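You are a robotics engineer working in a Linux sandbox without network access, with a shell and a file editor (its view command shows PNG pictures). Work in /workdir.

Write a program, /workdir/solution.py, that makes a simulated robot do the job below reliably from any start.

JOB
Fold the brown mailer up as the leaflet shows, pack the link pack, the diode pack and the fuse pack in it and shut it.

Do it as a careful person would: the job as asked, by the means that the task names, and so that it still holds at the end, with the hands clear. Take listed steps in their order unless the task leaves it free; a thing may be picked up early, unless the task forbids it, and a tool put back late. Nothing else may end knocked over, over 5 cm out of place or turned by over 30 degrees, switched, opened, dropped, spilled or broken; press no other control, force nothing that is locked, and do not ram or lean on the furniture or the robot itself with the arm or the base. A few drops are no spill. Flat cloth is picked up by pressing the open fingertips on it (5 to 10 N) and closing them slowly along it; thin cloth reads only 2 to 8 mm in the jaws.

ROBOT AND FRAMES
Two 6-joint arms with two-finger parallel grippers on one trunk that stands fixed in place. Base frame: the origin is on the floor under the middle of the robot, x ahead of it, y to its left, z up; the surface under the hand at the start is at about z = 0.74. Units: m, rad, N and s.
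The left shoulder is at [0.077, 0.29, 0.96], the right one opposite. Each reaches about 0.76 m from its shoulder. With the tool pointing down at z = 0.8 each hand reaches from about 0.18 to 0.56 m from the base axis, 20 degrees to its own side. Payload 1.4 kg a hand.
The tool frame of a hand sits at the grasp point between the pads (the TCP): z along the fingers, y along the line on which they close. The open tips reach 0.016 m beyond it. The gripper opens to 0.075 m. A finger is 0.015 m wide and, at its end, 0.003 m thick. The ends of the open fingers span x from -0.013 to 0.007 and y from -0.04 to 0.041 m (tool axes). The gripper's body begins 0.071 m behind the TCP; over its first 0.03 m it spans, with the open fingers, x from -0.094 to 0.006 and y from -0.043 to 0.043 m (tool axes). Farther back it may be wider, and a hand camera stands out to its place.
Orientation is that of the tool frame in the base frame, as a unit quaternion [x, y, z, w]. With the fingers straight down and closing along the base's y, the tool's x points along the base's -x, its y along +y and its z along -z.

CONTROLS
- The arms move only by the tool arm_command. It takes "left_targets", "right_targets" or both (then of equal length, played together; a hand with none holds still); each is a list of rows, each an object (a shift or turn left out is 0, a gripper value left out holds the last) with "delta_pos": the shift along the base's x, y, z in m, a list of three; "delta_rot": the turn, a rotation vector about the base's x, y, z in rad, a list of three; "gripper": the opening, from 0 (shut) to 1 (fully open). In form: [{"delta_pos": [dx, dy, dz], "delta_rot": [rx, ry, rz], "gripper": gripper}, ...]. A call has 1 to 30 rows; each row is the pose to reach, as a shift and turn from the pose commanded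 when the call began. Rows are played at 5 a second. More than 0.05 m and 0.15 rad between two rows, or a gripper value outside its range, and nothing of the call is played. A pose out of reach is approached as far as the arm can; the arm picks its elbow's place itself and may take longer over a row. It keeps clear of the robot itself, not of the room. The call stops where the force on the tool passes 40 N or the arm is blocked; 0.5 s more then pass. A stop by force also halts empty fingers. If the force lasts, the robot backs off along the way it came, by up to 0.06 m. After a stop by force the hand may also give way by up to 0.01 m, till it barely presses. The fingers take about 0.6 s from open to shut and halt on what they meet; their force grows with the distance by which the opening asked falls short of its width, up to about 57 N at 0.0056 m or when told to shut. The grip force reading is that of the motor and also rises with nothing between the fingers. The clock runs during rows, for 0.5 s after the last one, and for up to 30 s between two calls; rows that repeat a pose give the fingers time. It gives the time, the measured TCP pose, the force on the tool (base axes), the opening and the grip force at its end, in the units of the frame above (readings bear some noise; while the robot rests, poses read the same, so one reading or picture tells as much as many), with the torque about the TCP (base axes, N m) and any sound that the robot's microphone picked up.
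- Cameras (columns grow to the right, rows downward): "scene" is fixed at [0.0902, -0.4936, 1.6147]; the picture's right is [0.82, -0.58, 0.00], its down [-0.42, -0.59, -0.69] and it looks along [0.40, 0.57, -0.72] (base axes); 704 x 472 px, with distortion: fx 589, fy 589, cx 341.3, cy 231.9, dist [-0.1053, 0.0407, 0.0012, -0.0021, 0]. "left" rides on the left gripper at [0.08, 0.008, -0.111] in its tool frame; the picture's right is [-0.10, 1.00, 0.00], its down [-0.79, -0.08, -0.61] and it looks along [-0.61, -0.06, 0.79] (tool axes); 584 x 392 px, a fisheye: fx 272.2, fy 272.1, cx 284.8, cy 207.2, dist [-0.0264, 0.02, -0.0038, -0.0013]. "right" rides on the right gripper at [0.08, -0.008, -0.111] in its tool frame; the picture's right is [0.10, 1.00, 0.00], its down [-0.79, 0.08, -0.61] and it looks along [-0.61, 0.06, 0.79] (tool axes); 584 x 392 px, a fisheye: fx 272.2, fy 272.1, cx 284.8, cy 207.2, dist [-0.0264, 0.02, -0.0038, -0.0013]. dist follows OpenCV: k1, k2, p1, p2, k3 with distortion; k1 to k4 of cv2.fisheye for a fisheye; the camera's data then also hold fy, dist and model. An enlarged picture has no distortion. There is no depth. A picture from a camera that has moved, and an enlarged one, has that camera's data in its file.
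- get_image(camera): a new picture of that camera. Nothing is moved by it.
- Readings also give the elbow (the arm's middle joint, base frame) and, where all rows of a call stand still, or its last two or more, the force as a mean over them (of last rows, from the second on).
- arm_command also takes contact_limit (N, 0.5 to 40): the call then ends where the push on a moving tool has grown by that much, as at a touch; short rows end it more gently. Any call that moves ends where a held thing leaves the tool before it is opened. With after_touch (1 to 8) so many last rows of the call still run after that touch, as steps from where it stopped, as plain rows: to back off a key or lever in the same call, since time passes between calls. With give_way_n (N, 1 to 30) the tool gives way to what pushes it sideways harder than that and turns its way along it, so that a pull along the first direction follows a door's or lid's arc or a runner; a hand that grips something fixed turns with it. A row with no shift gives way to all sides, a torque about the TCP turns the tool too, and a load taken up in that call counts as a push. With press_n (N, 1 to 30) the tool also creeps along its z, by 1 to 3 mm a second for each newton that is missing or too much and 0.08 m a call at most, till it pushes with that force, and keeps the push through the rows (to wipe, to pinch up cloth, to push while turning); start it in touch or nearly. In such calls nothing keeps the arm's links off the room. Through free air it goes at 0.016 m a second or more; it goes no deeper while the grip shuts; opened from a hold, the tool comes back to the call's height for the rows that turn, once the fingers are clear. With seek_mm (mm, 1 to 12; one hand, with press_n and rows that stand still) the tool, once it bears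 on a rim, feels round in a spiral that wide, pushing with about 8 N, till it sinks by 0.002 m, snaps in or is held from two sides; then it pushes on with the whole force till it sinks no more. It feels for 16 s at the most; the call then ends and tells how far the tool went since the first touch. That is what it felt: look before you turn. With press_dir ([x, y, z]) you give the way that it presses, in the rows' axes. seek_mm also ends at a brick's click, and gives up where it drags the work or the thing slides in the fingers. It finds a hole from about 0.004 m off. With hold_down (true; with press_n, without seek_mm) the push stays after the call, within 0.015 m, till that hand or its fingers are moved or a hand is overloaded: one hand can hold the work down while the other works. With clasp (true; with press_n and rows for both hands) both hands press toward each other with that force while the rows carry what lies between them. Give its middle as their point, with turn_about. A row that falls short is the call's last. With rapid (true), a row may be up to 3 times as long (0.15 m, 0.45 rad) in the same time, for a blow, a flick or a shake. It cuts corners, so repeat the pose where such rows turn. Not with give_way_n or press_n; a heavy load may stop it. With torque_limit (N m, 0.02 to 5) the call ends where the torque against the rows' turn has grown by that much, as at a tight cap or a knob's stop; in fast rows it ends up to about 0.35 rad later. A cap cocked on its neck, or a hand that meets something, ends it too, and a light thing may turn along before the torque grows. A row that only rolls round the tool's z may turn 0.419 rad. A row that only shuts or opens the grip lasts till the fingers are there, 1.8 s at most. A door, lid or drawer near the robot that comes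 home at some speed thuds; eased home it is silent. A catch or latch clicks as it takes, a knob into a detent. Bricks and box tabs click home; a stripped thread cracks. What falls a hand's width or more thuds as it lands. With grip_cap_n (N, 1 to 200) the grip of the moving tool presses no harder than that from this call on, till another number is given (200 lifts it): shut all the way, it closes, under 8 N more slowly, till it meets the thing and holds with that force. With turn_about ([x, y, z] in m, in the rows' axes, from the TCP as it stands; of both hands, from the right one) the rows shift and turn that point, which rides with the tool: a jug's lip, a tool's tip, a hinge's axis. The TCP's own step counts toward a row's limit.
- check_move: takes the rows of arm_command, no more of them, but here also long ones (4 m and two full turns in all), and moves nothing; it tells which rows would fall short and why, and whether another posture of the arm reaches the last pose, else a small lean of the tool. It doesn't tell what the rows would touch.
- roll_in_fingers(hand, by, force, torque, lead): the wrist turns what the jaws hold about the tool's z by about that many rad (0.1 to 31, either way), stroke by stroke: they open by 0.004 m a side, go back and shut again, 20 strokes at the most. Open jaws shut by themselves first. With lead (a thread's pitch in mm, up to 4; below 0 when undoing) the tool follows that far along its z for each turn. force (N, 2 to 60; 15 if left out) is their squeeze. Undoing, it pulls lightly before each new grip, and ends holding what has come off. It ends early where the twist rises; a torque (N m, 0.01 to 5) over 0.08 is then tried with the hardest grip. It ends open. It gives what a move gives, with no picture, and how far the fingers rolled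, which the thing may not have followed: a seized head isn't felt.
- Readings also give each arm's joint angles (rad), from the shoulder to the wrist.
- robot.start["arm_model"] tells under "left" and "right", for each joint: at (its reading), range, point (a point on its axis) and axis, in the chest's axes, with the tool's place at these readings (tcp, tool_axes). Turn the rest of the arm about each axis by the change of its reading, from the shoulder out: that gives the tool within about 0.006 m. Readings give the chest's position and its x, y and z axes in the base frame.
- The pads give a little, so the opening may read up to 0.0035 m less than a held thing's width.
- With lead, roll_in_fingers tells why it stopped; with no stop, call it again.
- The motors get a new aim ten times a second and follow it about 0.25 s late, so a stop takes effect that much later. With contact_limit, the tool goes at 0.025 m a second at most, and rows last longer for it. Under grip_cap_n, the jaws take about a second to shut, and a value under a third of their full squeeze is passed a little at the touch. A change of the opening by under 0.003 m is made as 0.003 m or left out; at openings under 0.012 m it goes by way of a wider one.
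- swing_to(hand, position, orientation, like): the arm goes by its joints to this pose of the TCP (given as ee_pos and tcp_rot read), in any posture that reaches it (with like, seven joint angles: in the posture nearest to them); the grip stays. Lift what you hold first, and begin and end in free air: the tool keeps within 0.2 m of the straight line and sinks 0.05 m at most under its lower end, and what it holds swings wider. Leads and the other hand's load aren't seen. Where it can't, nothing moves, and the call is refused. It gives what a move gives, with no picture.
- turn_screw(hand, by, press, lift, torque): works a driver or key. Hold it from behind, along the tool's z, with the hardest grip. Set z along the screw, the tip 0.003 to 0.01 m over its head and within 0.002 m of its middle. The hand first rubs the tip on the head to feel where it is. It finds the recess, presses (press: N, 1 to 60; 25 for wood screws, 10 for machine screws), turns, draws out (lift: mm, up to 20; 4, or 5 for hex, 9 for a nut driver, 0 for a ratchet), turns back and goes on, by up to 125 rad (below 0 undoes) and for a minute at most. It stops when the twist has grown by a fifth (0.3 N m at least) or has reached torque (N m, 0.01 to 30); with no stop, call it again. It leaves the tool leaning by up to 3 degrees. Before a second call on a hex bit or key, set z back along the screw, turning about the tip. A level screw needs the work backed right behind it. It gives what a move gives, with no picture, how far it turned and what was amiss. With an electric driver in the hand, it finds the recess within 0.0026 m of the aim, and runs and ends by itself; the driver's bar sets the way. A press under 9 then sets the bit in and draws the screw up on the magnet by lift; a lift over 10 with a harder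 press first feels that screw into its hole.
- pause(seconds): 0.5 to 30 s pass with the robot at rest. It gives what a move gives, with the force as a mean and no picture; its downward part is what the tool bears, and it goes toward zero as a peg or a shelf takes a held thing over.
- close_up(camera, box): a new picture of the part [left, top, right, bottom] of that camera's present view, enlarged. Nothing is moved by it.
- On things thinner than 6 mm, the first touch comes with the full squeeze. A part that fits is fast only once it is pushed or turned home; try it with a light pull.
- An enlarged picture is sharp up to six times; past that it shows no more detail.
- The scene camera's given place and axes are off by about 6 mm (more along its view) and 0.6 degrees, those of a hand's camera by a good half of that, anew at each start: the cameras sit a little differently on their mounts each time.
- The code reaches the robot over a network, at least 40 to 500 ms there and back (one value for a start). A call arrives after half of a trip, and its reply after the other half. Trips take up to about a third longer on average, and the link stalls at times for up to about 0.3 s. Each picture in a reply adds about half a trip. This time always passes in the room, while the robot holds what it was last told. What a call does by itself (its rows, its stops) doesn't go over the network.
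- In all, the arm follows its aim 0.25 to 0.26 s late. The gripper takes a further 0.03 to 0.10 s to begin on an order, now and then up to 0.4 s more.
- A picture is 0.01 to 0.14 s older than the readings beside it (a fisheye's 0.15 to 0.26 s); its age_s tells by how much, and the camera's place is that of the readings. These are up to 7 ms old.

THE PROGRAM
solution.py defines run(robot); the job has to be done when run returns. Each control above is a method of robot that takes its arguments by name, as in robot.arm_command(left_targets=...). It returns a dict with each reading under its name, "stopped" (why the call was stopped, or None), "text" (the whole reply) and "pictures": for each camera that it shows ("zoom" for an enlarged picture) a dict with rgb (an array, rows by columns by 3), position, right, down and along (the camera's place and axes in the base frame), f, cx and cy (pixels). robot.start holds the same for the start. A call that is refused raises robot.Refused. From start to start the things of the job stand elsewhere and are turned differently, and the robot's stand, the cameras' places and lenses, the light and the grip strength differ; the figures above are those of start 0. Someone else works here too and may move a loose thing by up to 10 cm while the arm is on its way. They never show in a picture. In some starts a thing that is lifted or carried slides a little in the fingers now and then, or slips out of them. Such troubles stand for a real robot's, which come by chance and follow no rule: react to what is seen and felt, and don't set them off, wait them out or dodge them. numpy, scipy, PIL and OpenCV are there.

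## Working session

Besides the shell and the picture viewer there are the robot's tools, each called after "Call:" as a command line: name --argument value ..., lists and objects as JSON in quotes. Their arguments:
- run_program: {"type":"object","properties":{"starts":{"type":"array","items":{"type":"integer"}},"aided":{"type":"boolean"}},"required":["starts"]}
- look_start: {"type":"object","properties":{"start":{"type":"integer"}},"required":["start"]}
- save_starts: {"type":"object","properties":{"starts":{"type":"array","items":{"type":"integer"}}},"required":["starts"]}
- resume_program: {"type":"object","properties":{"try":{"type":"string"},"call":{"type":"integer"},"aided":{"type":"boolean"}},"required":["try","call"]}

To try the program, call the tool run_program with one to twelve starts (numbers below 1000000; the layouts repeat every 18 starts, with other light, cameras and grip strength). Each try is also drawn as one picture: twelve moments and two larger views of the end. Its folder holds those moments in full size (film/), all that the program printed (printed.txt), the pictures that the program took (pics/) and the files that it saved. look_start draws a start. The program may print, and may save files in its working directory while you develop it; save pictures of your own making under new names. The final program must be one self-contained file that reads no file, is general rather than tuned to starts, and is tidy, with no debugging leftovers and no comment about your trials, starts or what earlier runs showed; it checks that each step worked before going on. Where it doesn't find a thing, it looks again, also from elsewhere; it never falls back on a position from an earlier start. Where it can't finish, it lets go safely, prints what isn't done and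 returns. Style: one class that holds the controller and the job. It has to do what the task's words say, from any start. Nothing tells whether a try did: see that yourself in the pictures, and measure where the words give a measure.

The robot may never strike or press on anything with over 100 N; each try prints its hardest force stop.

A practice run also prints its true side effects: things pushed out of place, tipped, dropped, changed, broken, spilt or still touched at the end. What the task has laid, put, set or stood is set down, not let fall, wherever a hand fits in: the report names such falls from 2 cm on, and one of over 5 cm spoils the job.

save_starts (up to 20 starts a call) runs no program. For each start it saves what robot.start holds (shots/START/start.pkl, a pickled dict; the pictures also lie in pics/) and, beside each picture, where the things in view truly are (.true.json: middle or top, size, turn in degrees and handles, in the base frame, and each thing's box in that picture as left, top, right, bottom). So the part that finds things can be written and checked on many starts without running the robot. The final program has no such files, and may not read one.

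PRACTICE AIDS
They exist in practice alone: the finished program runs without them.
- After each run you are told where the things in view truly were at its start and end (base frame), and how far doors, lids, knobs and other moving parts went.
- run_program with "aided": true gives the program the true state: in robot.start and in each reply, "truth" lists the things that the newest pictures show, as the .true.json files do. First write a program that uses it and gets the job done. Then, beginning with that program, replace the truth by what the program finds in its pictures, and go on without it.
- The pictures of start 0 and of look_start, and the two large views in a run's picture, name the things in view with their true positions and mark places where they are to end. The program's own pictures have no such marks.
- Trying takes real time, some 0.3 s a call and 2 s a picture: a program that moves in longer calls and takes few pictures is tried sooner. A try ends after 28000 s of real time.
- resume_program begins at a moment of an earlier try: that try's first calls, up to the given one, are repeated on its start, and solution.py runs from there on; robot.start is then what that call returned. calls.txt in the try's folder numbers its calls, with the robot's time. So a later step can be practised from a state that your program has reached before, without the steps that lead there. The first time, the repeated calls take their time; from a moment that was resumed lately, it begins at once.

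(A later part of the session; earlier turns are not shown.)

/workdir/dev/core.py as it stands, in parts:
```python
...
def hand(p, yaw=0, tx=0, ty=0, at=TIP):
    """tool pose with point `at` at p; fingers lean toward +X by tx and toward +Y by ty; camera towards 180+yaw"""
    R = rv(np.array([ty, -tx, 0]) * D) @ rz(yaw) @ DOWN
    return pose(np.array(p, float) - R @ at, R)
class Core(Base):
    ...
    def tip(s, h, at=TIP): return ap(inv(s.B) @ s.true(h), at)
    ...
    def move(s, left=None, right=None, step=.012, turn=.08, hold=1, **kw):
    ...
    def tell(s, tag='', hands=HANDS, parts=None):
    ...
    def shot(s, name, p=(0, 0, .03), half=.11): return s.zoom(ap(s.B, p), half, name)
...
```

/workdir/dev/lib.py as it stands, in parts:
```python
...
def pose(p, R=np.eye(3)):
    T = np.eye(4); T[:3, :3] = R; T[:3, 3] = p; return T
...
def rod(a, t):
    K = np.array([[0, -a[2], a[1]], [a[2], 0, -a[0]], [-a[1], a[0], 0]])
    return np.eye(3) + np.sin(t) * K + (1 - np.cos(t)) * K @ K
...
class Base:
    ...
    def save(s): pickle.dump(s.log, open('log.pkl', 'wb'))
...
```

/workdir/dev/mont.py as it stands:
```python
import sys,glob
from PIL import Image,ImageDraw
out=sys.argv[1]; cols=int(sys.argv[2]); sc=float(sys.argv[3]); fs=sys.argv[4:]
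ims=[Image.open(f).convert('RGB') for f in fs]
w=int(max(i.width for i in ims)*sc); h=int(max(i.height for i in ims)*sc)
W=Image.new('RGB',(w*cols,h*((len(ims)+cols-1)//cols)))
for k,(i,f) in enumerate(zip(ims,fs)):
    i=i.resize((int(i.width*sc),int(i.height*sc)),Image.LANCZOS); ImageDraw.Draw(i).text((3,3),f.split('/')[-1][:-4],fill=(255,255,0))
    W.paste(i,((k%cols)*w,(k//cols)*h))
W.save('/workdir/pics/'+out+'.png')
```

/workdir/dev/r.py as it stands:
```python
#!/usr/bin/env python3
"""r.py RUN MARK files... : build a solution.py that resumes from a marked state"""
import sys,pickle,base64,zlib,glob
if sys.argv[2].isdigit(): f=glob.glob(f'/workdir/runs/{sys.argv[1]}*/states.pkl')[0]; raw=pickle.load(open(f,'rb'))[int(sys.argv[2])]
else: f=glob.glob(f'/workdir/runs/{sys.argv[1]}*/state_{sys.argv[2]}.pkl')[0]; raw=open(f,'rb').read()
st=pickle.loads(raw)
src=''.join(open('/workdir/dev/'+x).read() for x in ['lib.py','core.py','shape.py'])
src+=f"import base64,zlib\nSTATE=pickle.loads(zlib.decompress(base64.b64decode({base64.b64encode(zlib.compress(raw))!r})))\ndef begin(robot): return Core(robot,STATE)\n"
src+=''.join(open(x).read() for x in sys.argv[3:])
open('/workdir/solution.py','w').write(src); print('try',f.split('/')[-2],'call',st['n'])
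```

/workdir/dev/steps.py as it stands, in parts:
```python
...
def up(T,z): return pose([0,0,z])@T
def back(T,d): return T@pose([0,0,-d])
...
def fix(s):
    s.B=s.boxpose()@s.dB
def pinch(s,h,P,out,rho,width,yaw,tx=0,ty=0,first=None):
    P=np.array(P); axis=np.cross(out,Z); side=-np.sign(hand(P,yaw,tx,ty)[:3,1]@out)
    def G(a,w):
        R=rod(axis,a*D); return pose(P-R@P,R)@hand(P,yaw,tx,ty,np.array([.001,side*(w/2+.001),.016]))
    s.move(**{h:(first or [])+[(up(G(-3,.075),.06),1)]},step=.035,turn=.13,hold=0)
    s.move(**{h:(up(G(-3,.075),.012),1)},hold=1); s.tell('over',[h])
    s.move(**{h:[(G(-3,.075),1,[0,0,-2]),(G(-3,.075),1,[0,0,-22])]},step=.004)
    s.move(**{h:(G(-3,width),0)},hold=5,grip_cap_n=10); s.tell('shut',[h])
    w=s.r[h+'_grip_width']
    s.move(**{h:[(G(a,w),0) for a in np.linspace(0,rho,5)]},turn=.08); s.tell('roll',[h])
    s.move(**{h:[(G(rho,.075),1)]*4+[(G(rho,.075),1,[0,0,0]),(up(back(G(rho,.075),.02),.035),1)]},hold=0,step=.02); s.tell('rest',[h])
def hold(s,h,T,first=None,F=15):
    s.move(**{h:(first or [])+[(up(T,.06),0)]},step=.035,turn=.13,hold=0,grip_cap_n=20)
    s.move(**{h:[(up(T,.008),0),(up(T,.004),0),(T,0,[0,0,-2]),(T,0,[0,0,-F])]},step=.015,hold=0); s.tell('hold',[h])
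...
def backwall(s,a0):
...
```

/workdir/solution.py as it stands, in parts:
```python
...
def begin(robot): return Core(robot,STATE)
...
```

Call:
resume_program --try "022_start0" --call 14 --aided true

```text
start 0: the program ran to its end; ended at 43 s after 9 calls; force stops 0; side effects: mailer right dust is still touched; mailer right back ear is still touched; picture: runs/023_start0/film.png
truly, at the start (base frame, m): brown mailer middle [0.42, 0.045, 0.741], turned -96.0 degrees; link pack middle [0.505, -0.244, 0.748], turned 4.0 degrees; brown mailer inside top [0.424, 0.045, 0.743], turned -96.0 degrees; diode pack middle [0.607, -0.185, 0.748], turned 57.0 degrees; fuse pack middle [0.552, 0.317, 0.748], turned -154.0 degrees; brown mailer left front ear middle [0.346, 0.178, 0.741], turned to -0.0 degrees (shut 90.0, open 0.0); brown mailer front wall middle [0.332, 0.054, 0.741], turned to 0.0 degrees (shut 90.0, open 0.0); brown mailer left outer wall middle [0.434, 0.181, 0.741], turned to -0.0 degrees (shut 90.0, open 0.0); brown mailer left wall top middle [0.438, 0.216, 0.741], turned to 0.0 degrees (shut 90.0, open 0.0); brown mailer left inner wall middle [0.441, 0.251, 0.741], turned to 0.0 degrees (shut 90.0, open 0.0); brown mailer right front ear middle [0.321, -0.07, 0.741], turned to -0.0 degrees (shut 90.0, open 0.0); two-stud strip middle [0.36, -0.405, 0.745], turned -5.0 degrees; brown mailer left back ear middle [0.52, 0.161, 0.741], turned to 0.0 degrees (shut 90.0, open 0.0); brown mailer back wall middle [0.509, 0.036, 0.741], turned to -0.0 degrees (shut 90.0, open 0.0); brown mailer right outer wall middle [0.407, -0.09, 0.741], turned to -0.0 degrees (shut 90.0, open 0.0); three-stud strip middle [0.4, -0.35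, 0.745], turned 1.0 degrees
truly, at the end (base frame, m): brown mailer middle [0.387, 0.043, 0.742], turned -92.0 degrees; link pack middle [0.505, -0.244, 0.748], turned 4.0 degrees; brown mailer inside top [0.391, 0.043, 0.743], turned -92.0 degrees; diode pack middle [0.607, -0.185, 0.748], turned 57.0 degrees; fuse pack middle [0.552, 0.317, 0.748], turned -154.0 degrees; brown mailer right back ear middle [0.47, -0.085, 0.741], turned to -0.1 degrees (shut 90.0, open 0.0); brown mailer right lid wing middle [0.559, -0.08, 0.742], turned to -0.3 degrees (shut 90.0, open 0.0); brown mailer right outer wall middle [0.382, -0.093, 0.742], turned to 0.2 degrees (shut 90.0, open 0.0); brown mailer right wall top middle [0.381, -0.129, 0.742], turned to 0.1 degrees (shut 90.0, open 0.0); brown mailer back wall middle [0.477, 0.039, 0.741], turned to 0.0 degrees (shut 90.0, open 0.0); brown mailer right inner wall middle [0.379, -0.164, 0.742], turned to -0.0 degrees (shut 90.0, open 0.0); brown mailer lid middle [0.564, 0.036, 0.742], turned to 0.5 degrees (shut 90.0, open 0.0); brown mailer right front ear middle [0.296, -0.079, 0.751], turned to 0.0 degrees (shut 90.0, open 0.0); brown mailer left inner wall middle [0.396, 0.25, 0.742], turned to -0.0 degrees (shut 90.0, open 0.0); brown mailer left wall top middle [0.394, 0.215, 0.742], turned to 0.1 degrees (shut 90.0, open 0.0); brown mailer left front ear middle [0.306, 0.171, 0.751], turned to 0.0 degrees (shut 90.0, open 0.0)
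truly, parts that move: brown mailer left front ear turns from 90 (shut) to 0 (open) degrees: -0 at the start, -0 to -0 on the way, 0 at the end; brown mailer front wall turns from 90 (shut) to 0 (open) degrees: 0 at the start, 0 to 44.2 on the way, 17 at the end; brown mailer left outer wall turns from 90 (shut) to 0 (open) degrees: -0 at the start, -0 to 0.1 on the way, 0.1 at the end; brown mailer left wall top turns from 90 (shut) to 0 (open) degrees: 0 at the start, 0 to 0.1 on the way, 0.1 at the end; brown mailer left inner wall turns from 90 (shut) to 0 (open) degrees: 0 at the start, 0 to 0 on the way, -0 at the end; brown mailer right front ear turns from 90 (shut) to 0 (open) degrees: -0 at the start, -0 to -0 on the way, 0 at the end; brown mailer left back ear turns from 90 (shut) to 0 (open) degrees: 0 at the start, 0 to 0 on the way, 0 at the end; brown mailer back wall turns from 90 (shut) to 0 (open) degrees: -0 at the start, -0.1 to -0 on the way, 0 at the end
#16 press r tip=[87.6 -118. -1.1] e=[-3.8 -0. -2.1] F=[1.1 -0.5 -20.4] w=74.2,0.0 box=[3 1],-0,t0 lid=1
#19 shut r tip=[93.2 -117.5 -0.5] e=[4.2 0.5 -1.6] F=[0.5 0.4 -15.4] w=64.6,0.1 box=[3 2],-0,t0 lid=1
#21 shut r tip=[96. -116.9 -1.3] e=[9.5 1.1 -2.5] F=[-0.3 0.5 -13.8] w=53.4,2.8 box=[2 2],-0,t0
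```

```bash
cd /workdir; python3 - <<'EOF'
from PIL import Image
r='runs/023_start0/'
for n in 'abcd': Image.open(r+n+'.png').crop((150,170,420,350)).resize((675,450),Image.LANCZOS).save('/tmp/'+n+'.png')
EOF
python3 dev/mont.py m 3 .75 /tmp/a.png /tmp/b.png runs/023_start0/sb.png /tmp/c.png /tmp/d.png runs/023_start0/sd.png
```

```text
(no output)
```

View /workdir/pics/m.png

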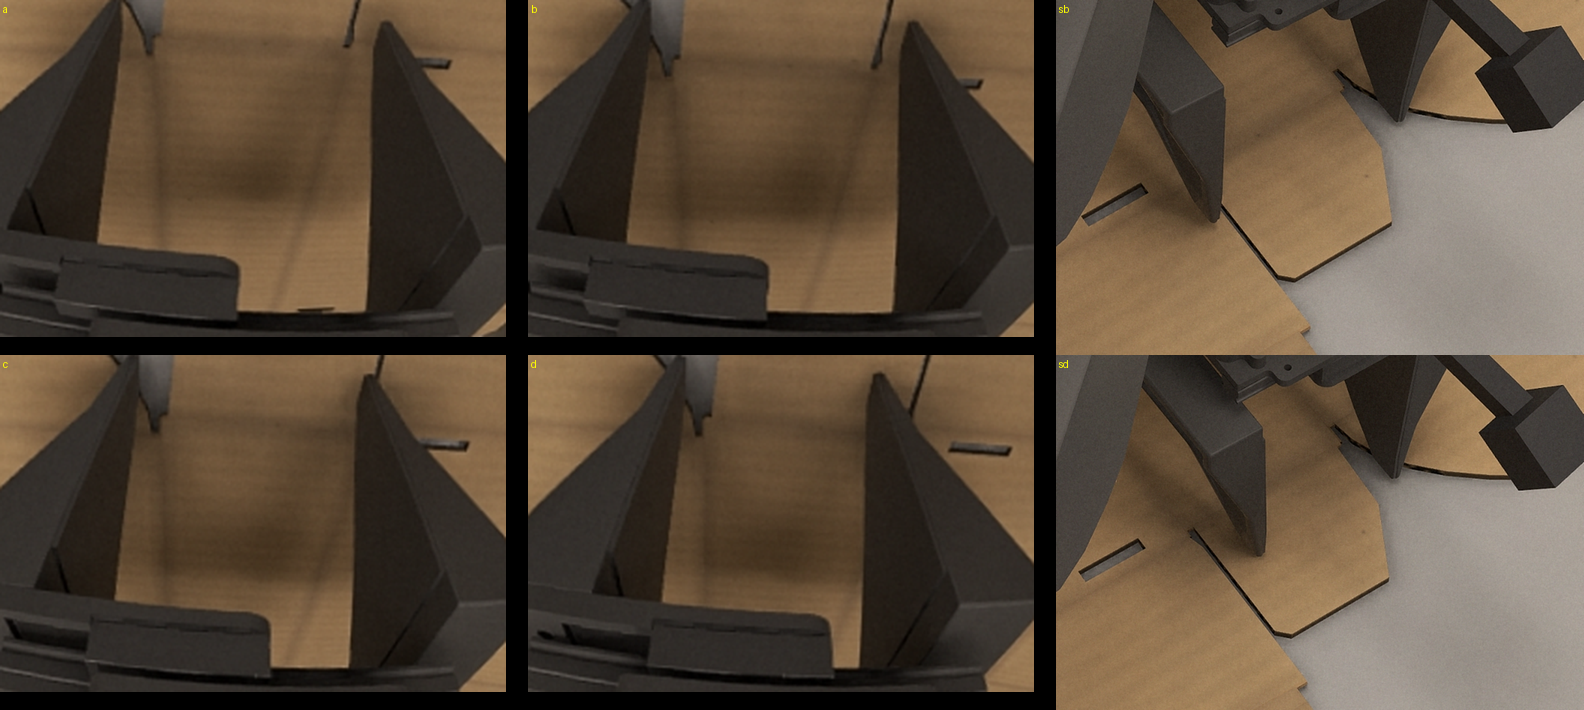

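```bash
cd /workdir; python3 - <<'EOF'
p='dev/steps.py'; s=open(p).read()
a=s.index('def pinch'); b=s.index('def hold')
s=s[:a]+'''def pinch(s,h,P,out,rho,width,yaw,tx=0,ty=0,first=None,gap=.01):
    P=np.array(P); axis=np.cross(out,Z); side=-np.sign(hand(P,yaw,tx,ty)[:3,1]@out); edge=P@out+width
    toe=lambda w:np.array([.001,side*(w/2+.001),.016])
    def G(a,w):
        R=rod(axis,a*D); return pose(P-R@P,R)@hand(P,yaw,tx,ty,toe(w))
    s.move(**{h:(first or [])+[(up(G(4,.075),.05),1)]},step=.035,turn=.13,hold=0)
    s.move(**{h:(up(G(4,.075),.008),1)},hold=0); s.tell('over',[h])
    s.move(**{h:[(G(4,.075),1,[0,0,-2])]*2+[(G(4,.075),1,[0,0,-14])]},step=.004,hold=0); s.tell('press',[h])
    P[:2]=s.tip(h,toe(.075))[:2]; w=min(.075,edge+gap-P@out-.001); print(P,w)
    s.move(**{h:[(G(4,w),w/.075)]*2+[(G(-2.5,w),w/.075,[0,0,-22])]},hold=1,grip_cap_n=20); s.tell('set',[h])
    s.move(**{h:(G(-2.5,edge-P@out),0)},hold=4,grip_cap_n=10); s.tell('shut',[h])
    w=s.r[h+'_grip_width']
    s.move(**{h:[(G(a,w),0) for a in np.linspace(0,rho,5)]},turn=.08); s.tell('roll',[h]); s.shot('roll',P,.09)
    s.move(**{h:[(G(rho,.075),1)]*4+[(G(rho,.075),1,[0,0,0]),(up(back(G(rho,.075),.02),.035),1)]},hold=0,step=.02); s.tell('rest',[h])
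'''+s[b:]
open(p,'w').write(s)
EOF
cat > dev/e16.py <<'EOF'
def main(robot):
    s=begin(robot); s.dB=pose([-.001,0,0]); fix(s)
    pinch(s,'right',[.052,-.121,.003],[1,0,0],62,.066,90,0,0,gap=.004); fix(s)
    s.move(right=(hand([.06,-.2,.16],45,0,30),1),step=.035,turn=.13,hold=0)
    backwall(s,30); s.shot('b',half=.2)
EOF
dev/r.py 022 12 dev/steps.py dev/e16.py; python3 dev/dry.py 0
```

```text
try 022_start0 call 12
[ 0.027  -0.1347  0.003 ] 0.075
  !! deck right -1 t=13.6
dry ok, t= 55
```

Call:
resume_program --try "022_start0" --call 12 --aided true

```text
start 0: the program ran to its end; ended at 84 s after 25 calls; force stops 0; side effects: none; picture: runs/024_start0/film.png
truly, at the start (base frame, m): brown mailer middle [0.42, 0.045, 0.741], turned -96.0 degrees; link pack middle [0.505, -0.244, 0.748], turned 4.0 degrees; brown mailer inside top [0.424, 0.045, 0.743], turned -96.0 degrees; diode pack middle [0.607, -0.185, 0.748], turned 57.0 degrees; fuse pack middle [0.552, 0.317, 0.748], turned -154.0 degrees; brown mailer left front ear middle [0.346, 0.178, 0.741], turned to -0.0 degrees (shut 90.0, open 0.0); brown mailer front wall middle [0.332, 0.054, 0.741], turned to 0.0 degrees (shut 90.0, open 0.0); brown mailer left outer wall middle [0.434, 0.181, 0.741], turned to -0.0 degrees (shut 90.0, open 0.0); brown mailer left wall top middle [0.438, 0.216, 0.741], turned to 0.0 degrees (shut 90.0, open 0.0); brown mailer left inner wall middle [0.441, 0.251, 0.741], turned to 0.0 degrees (shut 90.0, open 0.0); brown mailer right front ear middle [0.321, -0.07, 0.741], turned to -0.0 degrees (shut 90.0, open 0.0); two-stud strip middle [0.36, -0.405, 0.745], turned -5.0 degrees; brown mailer left back ear middle [0.52, 0.161, 0.741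], turned to 0.0 degrees (shut 90.0, open 0.0); brown mailer back wall middle [0.509, 0.036, 0.741], turned to -0.0 degrees (shut 90.0, open 0.0); brown mailer right outer wall middle [0.407, -0.09, 0.741], turned to -0.0 degrees (shut 90.0, open 0.0); three-stud strip middle [0.4, -0.35, 0.745], turned 1.0 degrees
truly, at the end (base frame, m): brown mailer middle [0.387, 0.043, 0.749], turned -91.0 degrees; link pack middle [0.505, -0.244, 0.748], turned 4.0 degrees; brown mailer inside top [0.391, 0.042, 0.75], turned -91.0 degrees; diode pack middle [0.607, -0.185, 0.748], turned 57.0 degrees; fuse pack middle [0.552, 0.317, 0.748], turned -154.0 degrees; brown mailer right back ear middle [0.472, -0.084, 0.742], turned to -0.1 degrees (shut 90.0, open 0.0); brown mailer right wall top middle [0.384, -0.129, 0.749], turned to 0.4 degrees (shut 90.0, open 0.0); brown mailer right inner wall middle [0.383, -0.165, 0.749], turned to 0.0 degrees (shut 90.0, open 0.0); brown mailer right outer wall middle [0.384, -0.093, 0.749], turned to 0.0 degrees (shut 90.0, open 0.0); brown mailer right lid wing middle [0.561, -0.077, 0.742], turned to -0.1 degrees (shut 90.0, open 0.0); brown mailer left inner wall middle [0.391, 0.25, 0.749], turned to -0.0 degrees (shut 90.0, open 0.0); brown mailer left front ear middle [0.305, 0.169, 0.768], turned to 0.0 degrees (shut 90.0, open 0.0); brown mailer left wall top middle [0.391, 0.214, 0.749], turned to 0.1 degrees (shut 90.0, open 0.0); brown mailer right front ear middle [0.3, -0.081, 0.768], turned to 0.0 degrees (shut 90.0, open 0.0); brown mailer left outer wall middle [0.39, 0.179, 0.749], turned to 0.0 degrees (shut 90.0, open 0.0); four-stud strip middle [0.38, -0.3, 0.745], turned -3.0 degrees
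truly, parts that move: brown mailer left front ear turns from 90 (shut) to 0 (open) degrees: -0 at the start, -0 to -0 on the way, 0 at the end; brown mailer front wall turns from 90 (shut) to 0 (open) degrees: 0 at the start, 0 to 44.2 on the way, 16.9 at the end; brown mailer left outer wall turns from 90 (shut) to 0 (open) degrees: -0 at the start, -0 to 0.1 on the way, 0 at the end; brown mailer left wall top turns from 90 (shut) to 0 (open) degrees: 0 at the start, 0 to 0.1 on the way, 0.1 at the end; brown mailer left inner wall turns from 90 (shut) to 0 (open) degrees: 0 at the start, 0 to 0 on the way, -0 at the end; brown mailer right front ear turns from 90 (shut) to 0 (open) degrees: -0 at the start, -0 to -0 on the way, 0 at the end; brown mailer left back ear turns from 90 (shut) to 0 (open) degrees: 0 at the start, 0 to 0 on the way, 0 at the end; brown mailer back wall turns from 90 (shut) to 0 (open) degrees: -0 at the start, -0.1 to 8 on the way, 8 at the end
#14 over r tip=[88.9 -122.2 14.9] e=[-1.5 -1.2 1.2] F=[0.1 -0. -0.4] w=74.9,0.0 box=[1 0],0,t0
#15 press r tip=[86.2 -121.3 1.7] e=[-4.2 -0.3 -3.9] F=[0.5 -0.4 -10.1] w=74.6,0.0 box=[1 0],0,t0
[ 0.0478 -0.1215  0.003 ] 0.07323623593249046
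#16 set r tip=[86.4 -121.4 -3.5] e=[1. 0.1 -4.8] F=[-0.6 0.4 -17.1] w=74.2,0.1 box=[1 1],0,t0
#17 shut r tip=[83.7 -121.6 -2. ] e=[-0.1 -0.2 -3.4] F=[0.1 0.8 -14.1] w=63.4,14.2 box=[2 0],0,t0
#18 roll r tip=[53. -120.2 8.5] e=[-10.1 1.3 -23.4] F=[-1.8 -1.2 -14.3] w=19.8,0.0 box=[-1 1],1,t0 fw=17 bw=8 lid=-1
#20 rest r tip=[50.1 -115.9 87. ] e=[1.9 5.6 5.6] F=[-0.8 -0.5 -0.5] w=74.9,0.1 box=[0 1],1,t7 fw=17 bw=8
#23 round r tip=[150.3 -107.9 64.8] e=[-1.7 1.4 1.2] F=[0.1 -0. 0.1] w=74.9,0.1 box=[1 0],0,t7 bw=8 lid=-1
#24 grip r tip=[156.4 -106.6 64. ] e=[4.3 2.7 0.4] F=[0. 0. 0.] w=0.0,44.3 box=[1 0],0,t7 bw=8 lid=-1
#26 hold l tip=[-38.7 62.9 3.1] e=[-8.7 2.9 0.1] F=[3.5 -1.3 -20.2] w=0.0,44.0 box=[0 0],0,t0 fw=17 bw=8 lid=-1
#27 a70 r tip=[69.5 -112. 94.6] e=[-20.9 -0.7 -15.4] F=[0.5 0.5 0.6] w=0.0,43.7 box=[0 0],0,t0 fw=17 bw=8
#28 a90 r tip=[36.2 -114.4 97.7] e=[-18.5 -2.5 -17.3] F=[0.1 0.2 1. ] w=0.0,43.7 box=[0 0],0,t0 fw=17 bw=8
#29 a110 r tip=[1.6 -116.7 91.1] e=[-17.1 -4.8 -17.4] F=[0.5 0.8 -0.1] w=0.0,44.0 box=[0 0],0,t0 fw=17 bw=8
#31 a125 r tip=[-17.2 -119. 79.3] e=[-16.5 -7.2 -19.7] F=[0.4 0.3 -0.1] w=0.0,43.6 box=[1 0],0,t7 fw=17 bw=8
#32 a137 r tip=[-28.4 -121.9 65.5] e=[-16.1 -10.2 -24.1] F=[-0. 0.3 -0.7] w=0.0,43.8 box=[1 0],0,t7 fw=17 bw=8
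#33 a147 r tip=[-37.4 -123.4 53. ] e=[-19.4 -11.8 -28.3] F=[-0.5 -0.4 -0.1] w=0.0,43.7 box=[1 0],0,t7 fw=17 bw=8
#34 more r tip=[-22.8 -115.7 64.4] e=[-4.8 -4.1 -16.8] F=[-0.3 -0.2 0.9] w=0.0,43.7 box=[1 0],0,t7 fw=17 bw=8
#35 back r tip=[70.1 -115.9 101.1] e=[-1.7 -4. -12.3] F=[-0.2 -0.6 1.3] w=0.0,43.5 box=[1 0],0,t7 bw=8 lid=-1
#36 free r tip=[80.8 -170. 129.4] e=[2. -1.1 -1.4] F=[-0.2 -0.1 0.1] w=38.1,0.1 box=[1 0],0,t7
```

```bash
cd /workdir; ls; ls dev runs | head -100
```

```text
__pycache__
dev
geo.py
pics
runs
shots
solution.py
start0
dev:
an1.py
an2.py
b.sh
cal0.py
cal_0.py
cal_4.py
core.py
dry.py
e1.py
e10.py
e11.py
e12.py
e13.py
e14.py
e15.py
e16.py
e17.py
e2.py
e3.py
e4.py
e5.py
e6.py
e7.py
e8.py
e9.py
flat.py
lay.py
lib.py
mont.py
plan.py
r.py
rect.py
shape.py
st.py
steps.py

runs:
002_start0
003_start10
004_start10
005_start0
005_start4
006_start0
007_start0
008_start0
009_start0
010_start0
011_start0
012_start0
013_start0
014_start0
015_start0
016_start4
017_start4
018_start0
019_start4
020_start4
021_start4
022_start0
023_start0
024_start0
```

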